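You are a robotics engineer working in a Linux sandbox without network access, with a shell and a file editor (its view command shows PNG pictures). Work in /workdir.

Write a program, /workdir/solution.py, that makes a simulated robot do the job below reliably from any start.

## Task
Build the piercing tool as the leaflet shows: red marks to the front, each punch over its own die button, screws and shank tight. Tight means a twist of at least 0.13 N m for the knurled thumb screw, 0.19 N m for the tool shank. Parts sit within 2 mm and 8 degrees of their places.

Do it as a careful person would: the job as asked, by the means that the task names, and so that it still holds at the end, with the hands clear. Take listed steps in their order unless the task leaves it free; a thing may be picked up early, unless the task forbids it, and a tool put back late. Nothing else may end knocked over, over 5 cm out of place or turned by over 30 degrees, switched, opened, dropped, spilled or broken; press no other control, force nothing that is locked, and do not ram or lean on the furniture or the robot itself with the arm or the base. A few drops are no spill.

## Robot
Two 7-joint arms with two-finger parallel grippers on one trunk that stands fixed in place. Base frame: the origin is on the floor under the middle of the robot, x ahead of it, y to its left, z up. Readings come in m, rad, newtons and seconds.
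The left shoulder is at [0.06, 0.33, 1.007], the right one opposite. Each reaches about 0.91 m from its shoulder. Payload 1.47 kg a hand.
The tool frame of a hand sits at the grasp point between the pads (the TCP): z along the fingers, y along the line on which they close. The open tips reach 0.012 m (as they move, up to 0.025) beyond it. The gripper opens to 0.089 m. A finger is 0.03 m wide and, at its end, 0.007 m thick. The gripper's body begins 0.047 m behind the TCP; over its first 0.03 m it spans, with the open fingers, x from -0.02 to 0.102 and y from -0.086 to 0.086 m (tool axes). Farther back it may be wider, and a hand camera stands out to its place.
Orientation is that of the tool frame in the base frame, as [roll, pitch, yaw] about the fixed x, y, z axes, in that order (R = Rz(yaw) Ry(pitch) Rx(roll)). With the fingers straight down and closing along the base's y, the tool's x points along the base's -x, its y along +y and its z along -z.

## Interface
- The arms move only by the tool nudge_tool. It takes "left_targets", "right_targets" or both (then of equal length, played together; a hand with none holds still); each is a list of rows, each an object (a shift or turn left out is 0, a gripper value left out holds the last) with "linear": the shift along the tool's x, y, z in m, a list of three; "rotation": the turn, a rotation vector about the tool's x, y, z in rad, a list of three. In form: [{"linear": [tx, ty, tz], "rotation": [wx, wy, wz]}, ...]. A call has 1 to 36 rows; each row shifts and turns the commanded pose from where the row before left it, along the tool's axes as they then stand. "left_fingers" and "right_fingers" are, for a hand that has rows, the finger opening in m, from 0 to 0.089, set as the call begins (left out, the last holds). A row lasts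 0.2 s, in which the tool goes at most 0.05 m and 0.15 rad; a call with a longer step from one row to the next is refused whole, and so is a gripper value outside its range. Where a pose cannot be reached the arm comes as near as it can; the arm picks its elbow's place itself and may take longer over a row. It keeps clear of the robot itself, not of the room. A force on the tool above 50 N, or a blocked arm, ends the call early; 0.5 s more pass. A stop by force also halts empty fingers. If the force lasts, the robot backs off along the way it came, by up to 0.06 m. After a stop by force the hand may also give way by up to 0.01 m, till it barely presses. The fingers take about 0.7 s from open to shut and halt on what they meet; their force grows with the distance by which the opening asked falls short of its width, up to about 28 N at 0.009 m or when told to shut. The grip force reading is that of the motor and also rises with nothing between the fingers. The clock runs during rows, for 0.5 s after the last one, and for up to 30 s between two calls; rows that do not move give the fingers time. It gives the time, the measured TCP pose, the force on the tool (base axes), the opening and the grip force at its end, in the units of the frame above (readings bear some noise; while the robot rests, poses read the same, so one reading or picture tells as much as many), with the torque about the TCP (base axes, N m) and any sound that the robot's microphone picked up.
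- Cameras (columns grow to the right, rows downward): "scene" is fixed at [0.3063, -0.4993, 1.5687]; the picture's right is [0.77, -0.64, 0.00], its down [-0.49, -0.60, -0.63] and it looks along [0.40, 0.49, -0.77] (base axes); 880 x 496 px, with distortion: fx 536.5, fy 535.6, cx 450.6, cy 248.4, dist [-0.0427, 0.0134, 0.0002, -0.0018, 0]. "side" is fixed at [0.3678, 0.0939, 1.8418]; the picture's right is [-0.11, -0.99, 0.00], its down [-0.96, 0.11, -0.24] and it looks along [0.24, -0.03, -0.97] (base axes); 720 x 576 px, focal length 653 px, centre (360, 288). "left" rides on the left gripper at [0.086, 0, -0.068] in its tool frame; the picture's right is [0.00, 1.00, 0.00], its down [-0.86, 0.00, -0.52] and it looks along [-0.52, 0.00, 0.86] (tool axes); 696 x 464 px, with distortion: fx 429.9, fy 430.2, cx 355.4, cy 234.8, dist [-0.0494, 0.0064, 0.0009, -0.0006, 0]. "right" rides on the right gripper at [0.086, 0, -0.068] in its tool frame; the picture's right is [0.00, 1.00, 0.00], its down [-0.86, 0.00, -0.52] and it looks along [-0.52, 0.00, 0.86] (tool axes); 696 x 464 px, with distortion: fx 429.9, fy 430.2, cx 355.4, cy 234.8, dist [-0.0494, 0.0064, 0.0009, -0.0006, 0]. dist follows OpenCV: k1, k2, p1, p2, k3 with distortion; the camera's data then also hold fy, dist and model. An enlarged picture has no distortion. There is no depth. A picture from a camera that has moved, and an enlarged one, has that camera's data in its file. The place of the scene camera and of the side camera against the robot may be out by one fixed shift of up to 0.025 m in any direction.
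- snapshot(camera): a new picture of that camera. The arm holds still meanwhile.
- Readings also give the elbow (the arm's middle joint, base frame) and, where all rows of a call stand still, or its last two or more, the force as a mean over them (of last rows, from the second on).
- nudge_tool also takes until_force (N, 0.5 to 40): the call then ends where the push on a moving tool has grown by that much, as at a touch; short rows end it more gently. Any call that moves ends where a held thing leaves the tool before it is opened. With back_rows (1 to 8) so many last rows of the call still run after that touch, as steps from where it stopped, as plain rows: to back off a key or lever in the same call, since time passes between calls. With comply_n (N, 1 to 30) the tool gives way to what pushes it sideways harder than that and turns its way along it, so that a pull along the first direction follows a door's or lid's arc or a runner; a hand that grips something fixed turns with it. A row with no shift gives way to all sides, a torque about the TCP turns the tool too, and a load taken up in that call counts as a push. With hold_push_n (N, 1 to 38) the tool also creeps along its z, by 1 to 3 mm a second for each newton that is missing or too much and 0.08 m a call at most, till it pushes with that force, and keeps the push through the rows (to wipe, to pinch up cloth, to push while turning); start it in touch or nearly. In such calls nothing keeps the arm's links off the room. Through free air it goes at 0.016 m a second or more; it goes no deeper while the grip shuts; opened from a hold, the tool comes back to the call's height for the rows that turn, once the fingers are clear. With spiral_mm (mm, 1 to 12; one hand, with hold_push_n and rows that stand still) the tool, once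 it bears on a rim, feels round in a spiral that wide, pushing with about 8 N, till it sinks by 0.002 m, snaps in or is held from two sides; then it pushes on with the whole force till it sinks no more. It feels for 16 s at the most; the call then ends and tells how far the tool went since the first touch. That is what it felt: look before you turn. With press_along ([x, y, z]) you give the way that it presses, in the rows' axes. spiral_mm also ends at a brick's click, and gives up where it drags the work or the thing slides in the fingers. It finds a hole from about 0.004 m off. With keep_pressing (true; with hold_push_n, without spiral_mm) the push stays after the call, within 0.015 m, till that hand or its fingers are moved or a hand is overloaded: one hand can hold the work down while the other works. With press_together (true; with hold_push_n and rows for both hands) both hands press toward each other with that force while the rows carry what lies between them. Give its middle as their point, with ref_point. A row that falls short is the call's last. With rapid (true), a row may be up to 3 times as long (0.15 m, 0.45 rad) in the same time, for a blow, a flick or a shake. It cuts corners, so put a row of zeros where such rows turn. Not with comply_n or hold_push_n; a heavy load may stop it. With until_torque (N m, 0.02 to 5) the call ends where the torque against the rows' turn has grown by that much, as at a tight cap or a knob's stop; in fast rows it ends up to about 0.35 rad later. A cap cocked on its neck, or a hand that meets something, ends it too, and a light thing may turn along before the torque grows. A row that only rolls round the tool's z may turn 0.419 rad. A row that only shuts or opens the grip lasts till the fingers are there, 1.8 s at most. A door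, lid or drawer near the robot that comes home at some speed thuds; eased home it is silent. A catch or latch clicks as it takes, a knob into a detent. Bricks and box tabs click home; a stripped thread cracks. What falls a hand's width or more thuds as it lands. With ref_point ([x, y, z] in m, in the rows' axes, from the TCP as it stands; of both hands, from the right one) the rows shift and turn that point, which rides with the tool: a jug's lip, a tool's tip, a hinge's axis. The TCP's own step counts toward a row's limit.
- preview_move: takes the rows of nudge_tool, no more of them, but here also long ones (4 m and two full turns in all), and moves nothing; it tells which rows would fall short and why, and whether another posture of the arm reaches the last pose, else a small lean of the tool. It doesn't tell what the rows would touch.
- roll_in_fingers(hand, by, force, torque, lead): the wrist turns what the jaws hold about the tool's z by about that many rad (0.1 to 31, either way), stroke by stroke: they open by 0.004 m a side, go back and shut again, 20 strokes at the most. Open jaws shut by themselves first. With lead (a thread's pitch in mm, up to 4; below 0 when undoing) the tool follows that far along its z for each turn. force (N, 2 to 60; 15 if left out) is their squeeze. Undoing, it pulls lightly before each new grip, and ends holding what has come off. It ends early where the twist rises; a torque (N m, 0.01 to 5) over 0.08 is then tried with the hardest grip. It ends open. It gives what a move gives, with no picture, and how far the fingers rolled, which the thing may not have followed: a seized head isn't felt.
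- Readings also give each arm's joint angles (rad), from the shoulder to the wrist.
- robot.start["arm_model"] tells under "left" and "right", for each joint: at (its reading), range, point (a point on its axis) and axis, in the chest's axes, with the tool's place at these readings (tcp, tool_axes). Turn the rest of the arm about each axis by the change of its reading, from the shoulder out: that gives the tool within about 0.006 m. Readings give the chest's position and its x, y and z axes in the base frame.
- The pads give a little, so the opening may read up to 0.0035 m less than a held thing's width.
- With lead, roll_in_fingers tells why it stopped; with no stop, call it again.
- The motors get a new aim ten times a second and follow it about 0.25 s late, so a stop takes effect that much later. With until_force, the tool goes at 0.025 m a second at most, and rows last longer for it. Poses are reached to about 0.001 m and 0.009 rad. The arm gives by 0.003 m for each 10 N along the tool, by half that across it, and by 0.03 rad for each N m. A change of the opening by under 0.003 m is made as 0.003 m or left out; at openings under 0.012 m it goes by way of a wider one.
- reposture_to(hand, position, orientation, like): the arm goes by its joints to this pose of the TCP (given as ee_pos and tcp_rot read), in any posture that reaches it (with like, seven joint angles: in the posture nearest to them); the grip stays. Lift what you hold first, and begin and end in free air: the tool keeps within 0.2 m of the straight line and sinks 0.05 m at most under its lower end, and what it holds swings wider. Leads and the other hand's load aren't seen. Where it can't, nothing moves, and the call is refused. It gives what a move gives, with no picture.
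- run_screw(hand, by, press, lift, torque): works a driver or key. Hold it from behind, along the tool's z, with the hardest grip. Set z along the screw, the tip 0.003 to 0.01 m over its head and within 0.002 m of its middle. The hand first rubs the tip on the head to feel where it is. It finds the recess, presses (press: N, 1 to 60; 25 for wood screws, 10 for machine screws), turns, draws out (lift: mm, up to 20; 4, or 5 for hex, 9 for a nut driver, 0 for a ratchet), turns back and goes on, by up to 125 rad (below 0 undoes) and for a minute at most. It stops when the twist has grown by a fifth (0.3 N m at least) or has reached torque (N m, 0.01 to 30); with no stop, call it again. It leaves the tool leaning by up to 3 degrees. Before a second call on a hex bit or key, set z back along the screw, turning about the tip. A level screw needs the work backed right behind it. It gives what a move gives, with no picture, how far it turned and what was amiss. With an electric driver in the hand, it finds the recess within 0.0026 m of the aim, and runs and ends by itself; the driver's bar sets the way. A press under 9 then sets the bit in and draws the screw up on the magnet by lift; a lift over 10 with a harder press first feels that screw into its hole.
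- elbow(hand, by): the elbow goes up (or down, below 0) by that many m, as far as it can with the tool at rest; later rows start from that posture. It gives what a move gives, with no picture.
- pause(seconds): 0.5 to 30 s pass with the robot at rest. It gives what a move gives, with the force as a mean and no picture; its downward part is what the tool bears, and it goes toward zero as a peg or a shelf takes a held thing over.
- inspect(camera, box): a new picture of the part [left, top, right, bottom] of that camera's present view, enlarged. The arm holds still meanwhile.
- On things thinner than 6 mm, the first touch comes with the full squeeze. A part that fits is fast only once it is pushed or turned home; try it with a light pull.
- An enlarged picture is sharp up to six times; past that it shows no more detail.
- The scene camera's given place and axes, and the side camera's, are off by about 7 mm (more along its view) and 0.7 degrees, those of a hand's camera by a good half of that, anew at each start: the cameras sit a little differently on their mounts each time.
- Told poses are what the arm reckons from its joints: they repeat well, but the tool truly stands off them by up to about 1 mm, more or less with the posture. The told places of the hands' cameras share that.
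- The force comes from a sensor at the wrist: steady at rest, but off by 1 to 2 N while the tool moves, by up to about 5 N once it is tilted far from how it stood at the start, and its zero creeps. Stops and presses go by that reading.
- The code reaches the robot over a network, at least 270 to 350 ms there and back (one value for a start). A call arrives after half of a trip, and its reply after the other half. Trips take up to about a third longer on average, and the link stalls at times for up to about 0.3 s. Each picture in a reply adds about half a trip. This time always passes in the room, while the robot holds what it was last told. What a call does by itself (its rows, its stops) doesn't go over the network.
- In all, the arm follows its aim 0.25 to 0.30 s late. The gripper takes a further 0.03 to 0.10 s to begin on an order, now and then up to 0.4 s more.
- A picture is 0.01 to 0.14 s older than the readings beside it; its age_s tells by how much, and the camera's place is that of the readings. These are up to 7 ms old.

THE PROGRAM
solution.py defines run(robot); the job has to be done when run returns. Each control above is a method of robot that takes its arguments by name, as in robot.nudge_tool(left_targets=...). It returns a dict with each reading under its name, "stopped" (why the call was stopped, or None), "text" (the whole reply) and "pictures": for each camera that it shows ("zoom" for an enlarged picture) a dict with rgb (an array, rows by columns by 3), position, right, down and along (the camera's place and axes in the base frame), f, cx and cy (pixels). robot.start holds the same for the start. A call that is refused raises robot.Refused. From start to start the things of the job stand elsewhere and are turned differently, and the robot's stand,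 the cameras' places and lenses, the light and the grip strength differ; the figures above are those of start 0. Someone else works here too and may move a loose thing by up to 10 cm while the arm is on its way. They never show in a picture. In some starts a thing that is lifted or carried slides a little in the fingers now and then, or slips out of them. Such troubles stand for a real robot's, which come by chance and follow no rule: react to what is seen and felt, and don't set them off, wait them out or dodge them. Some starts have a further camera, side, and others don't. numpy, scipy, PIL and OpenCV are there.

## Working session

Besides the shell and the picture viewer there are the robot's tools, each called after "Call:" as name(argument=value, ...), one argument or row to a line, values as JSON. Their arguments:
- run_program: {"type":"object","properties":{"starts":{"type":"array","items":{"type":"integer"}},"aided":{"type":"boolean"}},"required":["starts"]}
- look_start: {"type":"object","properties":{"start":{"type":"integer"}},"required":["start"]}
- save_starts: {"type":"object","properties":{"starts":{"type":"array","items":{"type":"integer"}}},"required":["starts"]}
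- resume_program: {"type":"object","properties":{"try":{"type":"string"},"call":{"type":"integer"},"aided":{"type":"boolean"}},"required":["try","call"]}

Start 0 reads:
time: 0.0
left_ee_pos: [0.3693, 0.1308, 1.1253]
left_tcp_rot: [-3.14, 0.002, -3.14]
left_wrist_force: [0.0, 0.0, 0.0]
left_ft_torque: [0.0, 0.0, 0.0]
left_finger_gap: 0.0889
left_finger_force: 0.1
left_joint angles: [0.934, -0.372, -0.279, 1.941, -0.101, 1.559, -2.468]
left_elbow: [0.0359, 0.387, 1.298]
right_ee_pos: [0.358, -0.1584, 1.1392]
right_tcp_rot: [3.141, 0.0, 3.141]
right_wrist_force: [0.0, 0.0, 0.0]
right_ft_torque: [0.0, 0.0, 0.0]
right_finger_gap: 0.0889
right_finger_force: 0.0
right_joint angles: [1.127, -0.478, -0.429, 1.95, -0.194, 1.632, -2.412]
right_elbow: [0.0401, -0.4231, 1.289]
chest position: [0.0, -0.0, 1.007]
chest axes: [[1.0, 0.0, 0.0], [0.0, 1.0, 0.0], [0.0, 0.0, 1.0]]
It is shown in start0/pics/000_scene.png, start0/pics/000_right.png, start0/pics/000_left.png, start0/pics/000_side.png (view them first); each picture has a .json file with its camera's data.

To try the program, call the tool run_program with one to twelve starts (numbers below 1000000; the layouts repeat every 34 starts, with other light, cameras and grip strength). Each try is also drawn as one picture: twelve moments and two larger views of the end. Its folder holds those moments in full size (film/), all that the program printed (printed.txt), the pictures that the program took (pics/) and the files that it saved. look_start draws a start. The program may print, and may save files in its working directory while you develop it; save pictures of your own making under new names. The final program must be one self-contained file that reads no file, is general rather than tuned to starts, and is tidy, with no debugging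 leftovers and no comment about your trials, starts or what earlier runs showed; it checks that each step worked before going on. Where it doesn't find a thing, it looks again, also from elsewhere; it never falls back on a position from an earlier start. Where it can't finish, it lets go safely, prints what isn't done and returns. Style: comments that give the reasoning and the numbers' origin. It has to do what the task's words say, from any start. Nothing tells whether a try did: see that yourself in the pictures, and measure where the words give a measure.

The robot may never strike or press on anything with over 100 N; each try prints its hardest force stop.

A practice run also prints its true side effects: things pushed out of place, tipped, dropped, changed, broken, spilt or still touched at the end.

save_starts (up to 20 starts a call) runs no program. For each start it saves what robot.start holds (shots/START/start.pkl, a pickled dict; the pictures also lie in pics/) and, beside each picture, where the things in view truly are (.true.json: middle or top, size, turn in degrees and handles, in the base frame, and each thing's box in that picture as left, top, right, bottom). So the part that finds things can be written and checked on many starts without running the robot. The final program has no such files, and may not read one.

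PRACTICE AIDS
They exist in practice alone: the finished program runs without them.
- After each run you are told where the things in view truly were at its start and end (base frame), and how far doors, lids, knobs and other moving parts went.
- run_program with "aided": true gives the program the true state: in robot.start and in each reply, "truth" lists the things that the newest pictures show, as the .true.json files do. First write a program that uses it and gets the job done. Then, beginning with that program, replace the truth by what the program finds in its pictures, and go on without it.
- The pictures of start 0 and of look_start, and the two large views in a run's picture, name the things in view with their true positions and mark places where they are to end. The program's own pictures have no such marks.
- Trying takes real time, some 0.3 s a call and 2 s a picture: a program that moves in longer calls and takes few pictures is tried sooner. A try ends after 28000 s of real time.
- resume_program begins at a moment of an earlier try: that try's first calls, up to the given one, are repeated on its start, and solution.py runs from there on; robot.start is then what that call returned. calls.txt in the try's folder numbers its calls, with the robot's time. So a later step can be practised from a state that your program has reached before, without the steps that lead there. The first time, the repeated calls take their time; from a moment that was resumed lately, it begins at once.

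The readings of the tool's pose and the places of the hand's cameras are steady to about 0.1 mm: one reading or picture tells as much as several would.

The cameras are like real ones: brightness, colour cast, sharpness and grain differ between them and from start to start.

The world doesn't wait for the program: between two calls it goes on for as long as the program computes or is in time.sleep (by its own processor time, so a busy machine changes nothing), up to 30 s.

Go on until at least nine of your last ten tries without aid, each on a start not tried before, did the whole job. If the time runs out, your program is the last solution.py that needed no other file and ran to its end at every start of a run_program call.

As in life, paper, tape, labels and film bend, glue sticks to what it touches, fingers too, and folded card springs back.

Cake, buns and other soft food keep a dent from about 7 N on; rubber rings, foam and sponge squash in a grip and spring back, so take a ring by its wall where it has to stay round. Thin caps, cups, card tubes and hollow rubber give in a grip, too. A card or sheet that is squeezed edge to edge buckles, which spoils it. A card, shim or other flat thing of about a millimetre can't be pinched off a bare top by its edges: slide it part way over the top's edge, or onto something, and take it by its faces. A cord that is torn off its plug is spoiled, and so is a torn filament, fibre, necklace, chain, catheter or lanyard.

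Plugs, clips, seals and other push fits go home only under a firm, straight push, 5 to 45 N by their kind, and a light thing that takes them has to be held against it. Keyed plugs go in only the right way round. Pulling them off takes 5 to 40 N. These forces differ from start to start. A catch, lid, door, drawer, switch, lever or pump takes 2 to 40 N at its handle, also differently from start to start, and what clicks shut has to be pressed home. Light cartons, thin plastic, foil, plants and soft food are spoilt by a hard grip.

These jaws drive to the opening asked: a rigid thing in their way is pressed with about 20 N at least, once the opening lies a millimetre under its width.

```bash
cd /workdir; ls -laR . | head -50; cat start0/pics/*.json; nproc; free -g; python3 -c "import cv2, scipy, numpy; print(cv2.__version__, scipy.__version__, numpy.__version__)"
```

```text
.:
total 16
drwxr-xr-x  4 agent agent 4096 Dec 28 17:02 .
drwxr-xr-x 22 root  root  4096 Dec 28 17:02 ..
drwxr-xr-x  2 agent agent 4096 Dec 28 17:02 pics
drwxr-xr-x  3 agent agent 4096 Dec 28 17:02 start0

./pics:
total 8
drwxr-xr-x 2 agent agent 4096 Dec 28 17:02 .
drwxr-xr-x 4 agent agent 4096 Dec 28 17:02 ..

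./start0:
total 12
drwxr-xr-x 3 agent agent 4096 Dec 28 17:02 .
drwxr-xr-x 4 agent agent 4096 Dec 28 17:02 ..
drwxr-xr-x 2 agent agent 4096 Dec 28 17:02 pics

./start0/pics:
total 2052
drwxr-xr-x 2 agent agent   4096 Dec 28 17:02 .
drwxr-xr-x 3 agent agent   4096 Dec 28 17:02 ..
-rw-r--r-- 1 agent agent    274 Jan  1  1970 000_left.json
-rw-r--r-- 1 agent agent 464986 Jan  1  1970 000_left.png
-rw-r--r-- 1 agent agent    274 Jan  1  1970 000_right.json
-rw-r--r-- 1 agent agent 456046 Jan  1  1970 000_right.png
-rw-r--r-- 1 agent agent    273 Jan  1  1970 000_scene.json
-rw-r--r-- 1 agent agent 565142 Jan  1  1970 000_scene.png
-rw-r--r-- 1 agent agent    199 Jan  1  1970 000_side.json
-rw-r--r-- 1 agent agent 582202 Jan  1  1970 000_side.png
{"position": [0.2825, 0.1313, 1.1928], "right": [-0.0005, 1.0, -0.0009], "down": [0.855, 0.0009, 0.5186], "along": [0.5186, -0.0006, -0.855], "f": 429.9, "cx": 355.4, "cy": 234.8, "fy": 430.2, "dist": [-0.0494, 0.0064, 0.0009, -0.0006, 0], "model": "radial", "age_s": 0.038}{"position": [0.2716, -0.158, 1.2068], "right": [0.0006, 1.0, 0.0008], "down": [0.8557, -0.0009, 0.5175], "along": [0.5175, 0.0004, -0.8557], "f": 429.9, "cx": 355.4, "cy": 234.8, "fy": 430.2, "dist": [-0.0494, 0.0064, 0.0009, -0.0006, 0], "model": "radial", "age_s": 0.043}{"position": [0.3063, -0.4993, 1.5687], "right": [0.7725, -0.635, 0.0], "down": [-0.4915, -0.598, -0.6332], "along": [0.402, 0.4891, -0.774], "f": 536.5, "cx": 450.6, "cy": 248.4, "fy": 535.6, "dist": [-0.0427, 0.0134, 0.0002, -0.0018, 0], "model": "radial", "age_s": 0.04}{"position": [0.3678, 0.0939, 1.8418], "right": [-0.1148, -0.9934, 0.0], "down": [-0.9646, 0.1115, -0.2388], "along": [0.2372, -0.0274, -0.9711], "f": 653.2, "cx": 360.0, "cy": 288.0, "age_s": 0.051}2
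               total        used        free      shared  buff/cache   available
Mem:               3           0           3           0           0           3
Swap:              0           0           0
4.12.0 1.16.1 2.3.5
```

View /workdir/start0/pics/000_scene.png

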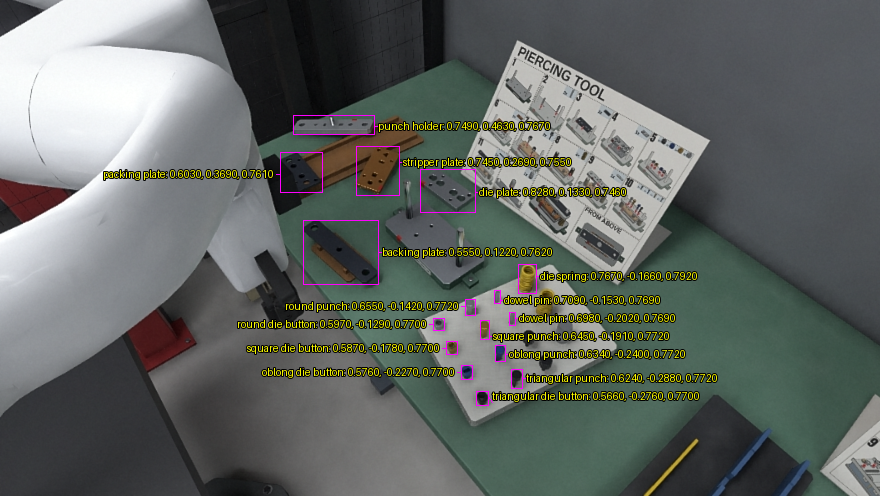

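View /workdir/start0/pics/000_right.png

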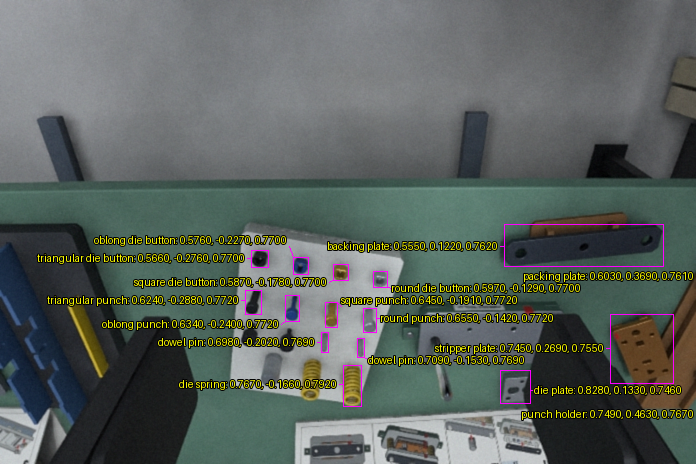

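View /workdir/start0/pics/000_left.png

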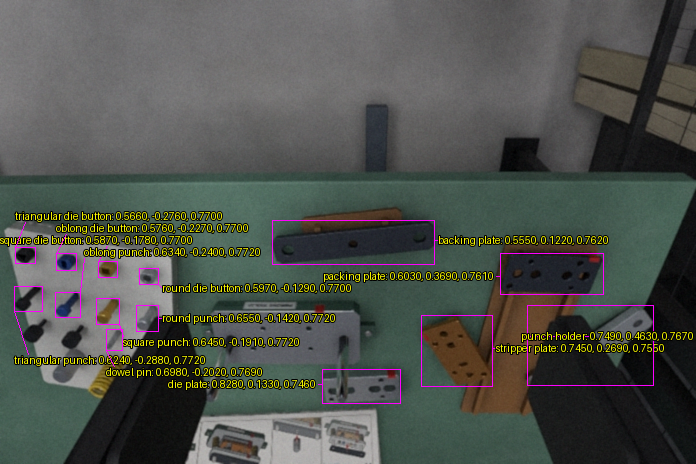

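View /workdir/start0/pics/000_side.png

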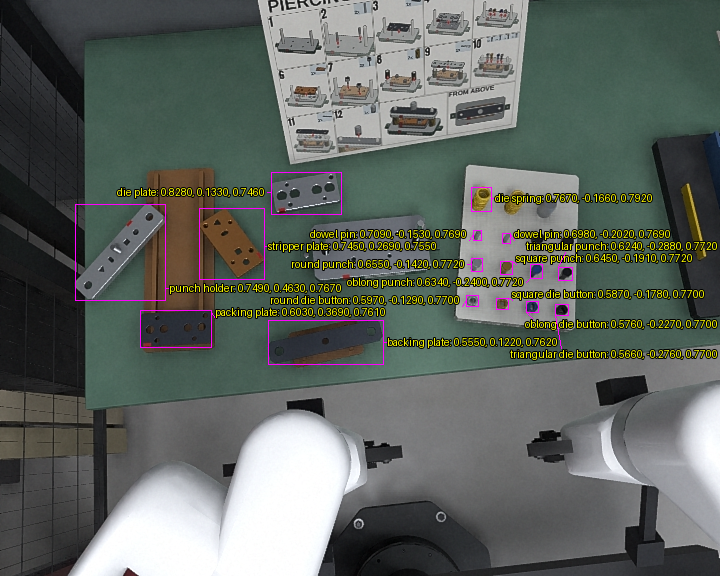

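Call:
save_starts(
  starts=[0,1,2,3,4,5,6,7,8,9,10,11,12,13,14,15,16],
)

```text
shots/0: start.pkl, pics/000_scene.true.json, pics/000_right.true.json, pics/000_left.true.json, pics/000_side.true.json
shots/1: start.pkl, pics/000_scene.true.json, pics/000_right.true.json, pics/000_left.true.json, pics/000_side.true.json
shots/2: start.pkl, pics/000_scene.true.json, pics/000_right.true.json, pics/000_left.true.json, pics/000_side.true.json
shots/3: start.pkl, pics/000_scene.true.json, pics/000_right.true.json, pics/000_left.true.json, pics/000_side.true.json
shots/4: start.pkl, pics/000_scene.true.json, pics/000_right.true.json, pics/000_left.true.json, pics/000_side.true.json
shots/5: start.pkl, pics/000_scene.true.json, pics/000_right.true.json, pics/000_left.true.json, pics/000_side.true.json
shots/6: start.pkl, pics/000_scene.true.json, pics/000_right.true.json, pics/000_left.true.json, pics/000_side.true.json
shots/7: start.pkl, pics/000_scene.true.json, pics/000_right.true.json, pics/000_left.true.json, pics/000_side.true.json
shots/8: start.pkl, pics/000_scene.true.json, pics/000_right.true.json, pics/000_left.true.json, pics/000_side.true.json
shots/9: start.pkl, pics/000_scene.true.json, pics/000_right.true.json, pics/000_left.true.json, pics/000_side.true.json
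shots/10: start.pkl, pics/000_scene.true.json, pics/000_right.true.json, pics/000_left.true.json, pics/000_side.true.json
shots/11: start.pkl, pics/000_scene.true.json, pics/000_right.true.json, pics/000_left.true.json, pics/000_side.true.json
shots/12: start.pkl, pics/000_scene.true.json, pics/000_right.true.json, pics/000_left.true.json, pics/000_side.true.json
shots/13: start.pkl, pics/000_scene.true.json, pics/000_right.true.json, pics/000_left.true.json, pics/000_side.true.json
shots/14: start.pkl, pics/000_scene.true.json, pics/000_right.true.json, pics/000_left.true.json, pics/000_side.true.json
shots/15: start.pkl, pics/000_scene.true.json, pics/000_right.true.json, pics/000_left.true.json, pics/000_side.true.json
shots/16: start.pkl, pics/000_scene.true.json, pics/000_right.true.json, pics/000_left.true.json, pics/000_side.true.json
```

```bash
cd /workdir; cat > solution.py <<'EOF'
def run(robot):
    print(robot.start.keys())
    for k,v in robot.start.items():
        if k!='pictures': print(k, v)
    r=robot.inspect(camera='scene', box=[440,30,720,290])
    print(r['text'])
    print({k:(v if k!='rgb' else v.shape) for k,v in r['pictures']['zoom'].items()})
    r=robot.inspect(camera='side', box=[255,0,535,170])
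    r=robot.inspect(camera='side', box=[260,10,400,100])
    r=robot.inspect(camera='side', box=[390,0,530,90])
    r=robot.inspect(camera='side', box=[270,75,410,165])
    r=robot.inspect(camera='side', box=[390,55,530,145])
    r=robot.inspect(camera='side', box=[440,160,600,330])
    r=robot.inspect(camera='side', box=[260,160,440,370])
    r=robot.inspect(camera='side', box=[70,160,270,370])
EOF
```

```text
(no output)
```

Call:
run_program(
  starts=[0],
  aided=true,
)

```text
start 0: the program ran to its end; ended at 4 s after 9 calls; force stops 0; side effects: none; picture: runs/002_start0/film.png
truly, at the start (base frame, m): packing plate middle [0.603, 0.369, 0.761], turned -93.0 degrees; die plate middle [0.828, 0.133, 0.746], turned -85.0 degrees; stripper plate middle [0.745, 0.269, 0.755], turned 31.0 degrees; punch holder middle [0.749, 0.463, 0.767], turned 134.0 degrees; backing plate middle [0.555, 0.122, 0.762], turned -84.0 degrees; round die button middle [0.597, -0.129, 0.77], turned -102.0 degrees; round punch middle [0.655, -0.142, 0.772], turned -102.0 degrees; square die button middle [0.587, -0.178, 0.77], turned -102.0 degrees; square punch middle [0.645, -0.191, 0.772], turned -102.0 degrees; oblong die button middle [0.576, -0.227, 0.77], turned -102.0 degrees; oblong punch middle [0.634, -0.24, 0.772], turned -102.0 degrees; triangular die button middle [0.566, -0.276, 0.77], turned -102.0 degrees; triangular punch middle [0.624, -0.288, 0.772], turned -102.0 degrees; dowel pin middle [0.709, -0.153, 0.769], turned -102.0 degrees; die spring middle [0.767, -0.166, 0.792], turned -102.0 degrees; dowel pin middle [0.698, -0.202, 0.769], turned -102.0 degrees
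truly, at the end (base frame, m): packing plate middle [0.603, 0.369, 0.761], turned -93.0 degrees; die plate middle [0.828, 0.133, 0.746], turned -85.0 degrees; stripper plate middle [0.745, 0.269, 0.755], turned 31.0 degrees; punch holder middle [0.749, 0.463, 0.767], turned 134.0 degrees; backing plate middle [0.555, 0.122, 0.762], turned -84.0 degrees; round die button middle [0.597, -0.129, 0.77], turned -102.0 degrees; round punch middle [0.655, -0.142, 0.772], turned -102.0 degrees; square die button middle [0.587, -0.178, 0.77], turned -102.0 degrees; square punch middle [0.645, -0.191, 0.772], turned -102.0 degrees; oblong die button middle [0.576, -0.227, 0.77], turned -102.0 degrees; oblong punch middle [0.634, -0.24, 0.772], turned -102.0 degrees; triangular die button middle [0.566, -0.276, 0.77], turned -102.0 degrees; triangular punch middle [0.624, -0.288, 0.772], turned -102.0 degrees; dowel pin middle [0.709, -0.153, 0.769], turned -102.0 degrees; die spring middle [0.767, -0.166, 0.792], turned -102.0 degrees; dowel pin middle [0.698, -0.202, 0.769], turned -102.0 degrees
 0, 'foot_top_z': [0.764, 0.777]}, {'name': 'triangular punch', 'centre': [0.624, -0.288, 0.772], 'size': [0.016, 0.016, 0.052], 'yaw': -102.0, 'tilt': 0, 'foot_top_z': [0.746, 0.798]}, {'name': 'dowel pin', 'centre': [0.709, -0.153, 0.769], 'size': [0.008, 0.008, 0.047], 'yaw': -102.0, 'tilt': 0, 'foot_top_z': [0.746, 0.793]}, {'name': 'die spring', 'centre': [0.767, -0.166, 0.792], 'size': [0.026, 0.026, 0.056], 'yaw': -102.0, 'tilt': 0, 'foot_top_z': [0.764, 0.82]}, {'name': 'dowel pin', 'centre': [0.698, -0.202, 0.769], 'size': [0.008, 0.008, 0.047], 'yaw': -102.0, 'tilt': 0, 'foot_top_z': [0.746, 0.793]}]
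arm_model {'left': {'at': [0.93305, -0.37245, -0.27943, 1.94046, -0.10053, 1.5584, -2.4672], 'range': [[-3.05433, 3.05433], [-2.02458, 2.05949], [-3.05433, 3.05433], [-0.05236, 3.15905], [-3.05433, 3.05433], [-1.65806, 3.10669], [-3.05433, 3.05433]], 'point': [[0.06, 0.33, 0.0], [0.06, 0.33, 0.0], [-0.0035, 0.4157, 0.2729], [0.0361, 0.3865, 0.2913], [0.3094, 0.1786, 0.3648], [0.3094, 0.1786, 0.3648], [0.369, 0.1311, 0.268]], 'axis': [[0.0, 0.0, -1.0], [0.8034, 0.5954, 0.0], [0.2167, -0.2923, -0.9314], [0.6193, 0.7787, -0.1004], [-0.782, 0.6233, 0.0105], [0.6233, 0.782, -0.0001], [-0.0015, 0.0013, 1.0]], 'slides': [False, False, False, False, False, False, False], 'tcp': [0.3692, 0.1309, 0.1182], 'tool_axes': [[-1.0, -0.0015, -0.0015], [-0.0014, 1.0, -0.0013], [0.0015, -0.0013, -1.0]]}, 'right': {'at': [1.12748, -0.47822, -0.42918, 1.94883, -0.19321, 1.63188, -2.41205], 'range': [[-3.05433, 3.05433], [-2.02458, 2.05949], [-3.05433, 3.05433], [-0.05236, 3.15905], [-3.05433, 3.05433], [-1.65806, 3.10669], [-3.05433, 3.05433]], 'point': [[0.06, -0.33, 0.0], [0.06, -0.33, 0.0], [0.0022, -0.4518, 0.2601], [0.0401, -0.4229, 0.2821], [0.3013, -0.2092, 0.379], [0.3013, -0.2092, 0.379], [0.358, -0.1585, 0.282]], 'axis': [[0.0, 0.0, 1.0], [-0.9034, 0.4289, 0.0], [-0.1974, -0.4158, 0.8878], [-0.663, 0.7237, 0.1915], [0.744, 0.6654, 0.0613], [-0.6666, 0.7454, 0.0], [0.0002, 0.0001, -1.0]], 'slides': [False, False, False, False, False, False, False], 'tcp': [0.358, -0.1585, 0.1322], 'tool_axes': [[-1.0, 0.0, -0.0002], [0.0, 1.0, 0.0001], [0.0002, 0.0001, -1.0]]}}
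1.88 times; it has an f, cx and cy of its own
{'position': array([ 0.3063, -0.4993,  1.5687]), 'right': array([ 0.7725, -0.635 ,  0.    ]), 'down': array([-0.4915, -0.598 , -0.6332]), 'along': array([ 0.402 ,  0.4891, -0.774 ]), 'f': 1007.0, 'cx': 191.9, 'cy': 418.2, 'age_s': 0.051, 'rgb': (497, 880, 3)}
```

```bash
cd /workdir; ls -R runs | head -60; cat runs/002_start0/calls.txt; head -c 5000 runs/002_start0/printed.txt; echo; cat shots/0/pics/000_side.true.json
```

```text
runs:
002_start0

runs/002_start0:
calls.txt
film
film.png
pics
printed.txt
solution.py

runs/002_start0/film:
00_0s.png
01_0s.png
02_0s.png
03_0s.png
04_0s.png
05_0s.png
06_4s.png
07_4s.png
08_4s.png
09_4s.png
10_4s.png
11_4s.png

runs/002_start0/pics:
000_left.json
000_left.png
000_right.json
000_right.png
000_scene.json
000_scene.png
000_side.json
000_side.png
001_zoom.json
001_zoom.png
002_zoom.json
002_zoom.png
003_zoom.json
003_zoom.png
004_zoom.json
004_zoom.png
005_zoom.json
005_zoom.png
006_zoom.json
006_zoom.png
007_zoom.json
007_zoom.png
008_zoom.json
008_zoom.png
009_zoom.json
009_zoom.png
1 0.2 s inspect
2 0.6 s inspect
3 1.1 s inspect
4 1.5 s inspect
5 1.9 s inspect
6 2.4 s inspect
7 2.8 s inspect
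8 3.2 s inspect
9 3.7 s inspect
dict_keys(['stopped', 'text', 'time', 'left_ee_pos', 'left_tcp_rot', 'left_wrist_force', 'left_ft_torque', 'left_finger_gap', 'left_finger_force', 'left_joint angles', 'left_elbow', 'right_ee_pos', 'right_tcp_rot', 'right_wrist_force', 'right_ft_torque', 'right_finger_gap', 'right_finger_force', 'right_joint angles', 'right_elbow', 'chest position', 'chest axes', 'truth', 'pictures', 'arm_model'])
stopped None
text time: 0.0
left_ee_pos: [0.3693, 0.1308, 1.1253]
left_tcp_rot: [-3.14, 0.002, -3.14]
left_wrist_force: [0.0, 0.0, 0.0]
left_ft_torque: [0.0, 0.0, 0.0]
left_finger_gap: 0.0889
left_finger_force: 0.1
left_joint angles: [0.934, -0.372, -0.279, 1.941, -0.101, 1.559, -2.468]
left_elbow: [0.0359, 0.387, 1.298]
right_ee_pos: [0.358, -0.1584, 1.1392]
right_tcp_rot: [3.141, 0.0, 3.141]
right_wrist_force: [0.0, 0.0, 0.0]
right_ft_torque: [0.0, 0.0, 0.0]
right_finger_gap: 0.0889
right_finger_force: 0.0
right_joint angles: [1.127, -0.478, -0.429, 1.95, -0.194, 1.632, -2.412]
right_elbow: [0.0401, -0.4231, 1.289]
chest position: [0.0, -0.0, 1.007]
chest axes: [[1.0, 0.0, 0.0], [0.0, 1.0, 0.0], [0.0, 0.0, 1.0]]
time 0.0
left_ee_pos [0.3693, 0.1308, 1.1253]
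left_tcp_rot [-3.14, 0.002, -3.14]
left_wrist_force [0.0, 0.0, 0.0]
left_ft_torque [0.0, 0.0, 0.0]
left_finger_gap 0.0889
left_finger_force 0.1
left_joint angles [0.934, -0.372, -0.279, 1.941, -0.101, 1.559, -2.468]
left_elbow [0.0359, 0.387, 1.298]
right_ee_pos [0.358, -0.1584, 1.1392]
right_tcp_rot [3.141, 0.0, 3.141]
right_wrist_force [0.0, 0.0, 0.0]
right_ft_torque [0.0, 0.0, 0.0]
right_finger_gap 0.0889
right_finger_force 0.0
right_joint angles [1.127, -0.478, -0.429, 1.95, -0.194, 1.632, -2.412]
right_elbow [0.0401, -0.4231, 1.289]
chest position [0.0, -0.0, 1.007]
chest axes [[1.0, 0.0, 0.0], [0.0, 1.0, 0.0], [0.0, 0.0, 1.0]]
truth [{'name': 'packing plate', 'centre': [0.603, 0.369, 0.761], 'size': [0.116, 0.056, 0.006], 'yaw': -93.0, 'tilt': 0, 'foot_top_z': [0.758, 0.764]}, {'name': 'die plate', 'centre': [0.828, 0.133, 0.746], 'size': [0.116, 0.056, 0.013], 'yaw': -85.0, 'tilt': 0, 'foot_top_z': [0.74, 0.753]}, {'name': 'stripper plate', 'centre': [0.745, 0.269, 0.755], 'size': [0.116, 0.056, 0.012], 'yaw': 31.0, 'tilt': 10, 'foot_top_z': [0.74, 0.771]}, {'name': 'punch holder', 'centre': [0.749, 0.463, 0.767], 'size': [0.19, 0.046, 0.034], 'yaw': 134.0, 'tilt': 8, 'foot_top_z': [0.738, 0.796]}, {'name': 'backing plate', 'centre': [0.555, 0.122, 0.762], 'size': [0.19, 0.036, 0.008], 'yaw': -84.0, 'tilt': 0, 'foot_top_z': [0.758, 0.766]}, {'name': 'round die button', 'centre': [0.597, -0.129, 0.77], 'size': [0.018, 0.016, 0.013], 'yaw': -102.0, 'tilt': 0, 'foot_top_z': [0.764, 0.777]}, {'name': 'round punch', 'centre': [0.655, -0.142, 0.772], 'size': [0.016, 0.016, 0.052], 'yaw': -102.0, 'tilt': 0, 'foot_top_z': [0.746, 0.798]}, {'name': 'square die button', 'centre': [0.587, -0.178, 0.77], 'size': [0.018, 0.016, 0.013], 'yaw': -102.0, 'tilt': 0, 'foot_top_z': [0.764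, 0.777]}, {'name': 'square punch', 'centre': [0.645, -0.191, 0.772], 'size': [0.016, 0.016, 0.052], 'yaw': -102.0, 'tilt': 0, 'foot_top_z': [0.746, 0.798]}, {'name': 'oblong die button', 'centre': [0.576, -0.227, 0.77], 'size': [0.018, 0.016, 0.013], 'yaw': -102.0, 'tilt': 0, 'foot_top_z': [0.764, 0.777]}, {'name': 'oblong punch', 'centre': [0.634, -0.24, 0.772], 'size': [0.016, 0.016, 0.052], 'yaw': -102.0, 'tilt': 0, 'foot_top_z': [0.746, 0.798]}, {'name': 'triangular die button', 'centre': [0.566, -0.276, 0.77], 'size': [0.018, 0.016, 0.013], 'yaw': -102.0, 'tilt': 0, 'foot_top_z': [0.764, 0.777]}, {'name': 'triangular punch', 'centre': [0.624, -0.288, 0.772], 'size': [0.016, 0.016, 0.052], 'yaw': -102.0, 'tilt': 0, 'foot_top_z': [0.746, 0.798]}, {'name': 'dowel pin', 'centre': [0.709, -0.153, 0.769], 'size': [0.008, 0.008, 0.047], 'yaw': -102.0, 'tilt': 0, 'foot_top_z': [0.746, 0.793]}, {'name': 'die spring', 'centre': [0.767, -0.166, 0.792], 'size': [0.026, 0.026, 0.056], 'yaw': -102.0, 'tilt': 0, 'foot_top_z': [0.764, 0.82]}, {'name': 'dowel pin', 'centre': [0.698, -0.202, 0.769], 'size': [0.008, 0.008, 0.047], 'yaw': -102.0, 'tilt': 0, 'foot_top_z': [0.746, 0.793]}]
arm_model {'left': {'at': [0.93305, -0.37245, -0.27943, 1.94046, -0.10053, 1.5584, -2.4672], 'range': [[-3.05433, 3.05433], [-2.02458, 2.05949], [-3.05433, 3.05433], [-0.05236, 3.15905], [-3.05433, 3.05433], [-1.65806, 3.10669], [-3.05433, 3.05433]], 'point': [[0.06, 0.33, 0.0], [0.06, 0.33, 0.0], [-0.0035, 0.4157, 0.2729], [0.0361, 0.3865, 0.2913], [0.3094, 0.1786, 0.3648], [0.3094, 0.1786, 0.3648], [0.369, 0.1311, 0.268]], 'axis': [[0.0, 0.0, -1.0], [0.8034, 0.5954, 0.0], [0.2167, -0.2923, -0.9314], [0.6193, 0.7787, -0.1004], [-0.782, 0.6233, 0.0105], [0.6233, 0.782, -0.0001], [-0.0015, 0.0013, 1.0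]], 'slides': [False, False, False, False, False, False, False], 'tcp': [0.3692, 0.1309, 0.1182], 'tool_axes': [[-1.0, -0.0015, -0.0015], [-0.0014, 1.0, -0.0013], [0.0015, -0.0013, -1.0]]}, 'right': {'at': [1.12748, -0.4782
{"time_s": 0.0, "things": [{"name": "packing plate", "centre": [0.603, 0.369, 0.761], "size": [0.116, 0.056, 0.006], "yaw": -93.0, "tilt": 0, "foot_top_z": [0.758, 0.764], "box": [140, 310, 211, 347]}, {"name": "die plate", "centre": [0.828, 0.133, 0.746], "size": [0.116, 0.056, 0.013], "yaw": -85.0, "tilt": 0, "foot_top_z": [0.74, 0.753], "box": [271, 172, 341, 214]}, {"name": "stripper plate", "centre": [0.745, 0.269, 0.755], "size": [0.116, 0.056, 0.012], "yaw": 31.0, "tilt": 10, "foot_top_z": [0.74, 0.771], "box": [199, 208, 264, 279]}, {"name": "punch holder", "centre": [0.749, 0.463, 0.767], "size": [0.19, 0.046, 0.034], "yaw": 134.0, "tilt": 8, "foot_top_z": [0.738, 0.796], "box": [75, 204, 165, 300]}, {"name": "backing plate", "centre": [0.555, 0.122, 0.762], "size": [0.19, 0.036, 0.008], "yaw": -84.0, "tilt": 0, "foot_top_z": [0.758, 0.766], "box": [268, 320, 383, 364]}, {"name": "round die button", "centre": [0.597, -0.129, 0.77], "size": [0.018, 0.016, 0.013], "yaw": -102.0, "tilt": 0, "foot_top_z": [0.764, 0.777], "box": [466, 295, 478, 306]}, {"name": "round punch", "centre": [0.655, -0.142, 0.772], "size": [0.016, 0.016, 0.052], "yaw": -102.0, "tilt": 0, "foot_top_z": [0.746, 0.798], "box": [471, 258, 482, 271]}, {"name": "square die button", "centre": [0.587, -0.178, 0.77], "size": [0.018, 0.016, 0.013], "yaw": -102.0, "tilt": 0, "foot_top_z": [0.764, 0.777], "box": [496, 298, 508, 309]}, {"name": "square punch", "centre": [0.645, -0.191, 0.772], "size": [0.016, 0.016, 0.052], "yaw": -102.0, "tilt": 0, "foot_top_z": [0.746, 0.798], "box":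 [500, 261, 512, 274]}, {"name": "oblong die button", "centre": [0.576, -0.227, 0.77], "size": [0.018, 0.016, 0.013], "yaw": -102.0, "tilt": 0, "foot_top_z": [0.764, 0.777], "box": [526, 301, 538, 312]}, {"name": "oblong punch", "centre": [0.634, -0.24, 0.772], "size": [0.016, 0.016, 0.052], "yaw": -102.0, "tilt": 0, "foot_top_z": [0.746, 0.798], "box": [530, 264, 542, 278]}, {"name": "triangular die button", "centre": [0.566, -0.276, 0.77], "size": [0.018, 0.016, 0.013], "yaw": -102.0, "tilt": 0, "foot_top_z": [0.764, 0.777], "box": [555, 304, 568, 315]}, {"name": "triangular punch", "centre": [0.624, -0.288, 0.772], "size": [0.016, 0.016, 0.052], "yaw": -102.0, "tilt": 0, "foot_top_z": [0.746, 0.798], "box": [558, 267, 572, 280]}, {"name": "dowel pin", "centre": [0.709, -0.153, 0.769], "size": [0.008, 0.008, 0.047], "yaw": -102.0, "tilt": 0, "foot_top_z": [0.746, 0.793], "box": [473, 230, 481, 240]}, {"name": "die spring", "centre": [0.767, -0.166, 0.792], "size": [0.026, 0.026, 0.056], "yaw": -102.0, "tilt": 0, "foot_top_z": [0.764, 0.82], "box": [471, 187, 491, 211]}, {"name": "dowel pin", "centre": [0.698, -0.202, 0.769], "size": [0.008, 0.008, 0.047], "yaw": -102.0, "tilt": 0, "foot_top_z": [0.746, 0.793], "box": [502, 233, 510, 243]}]}
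```

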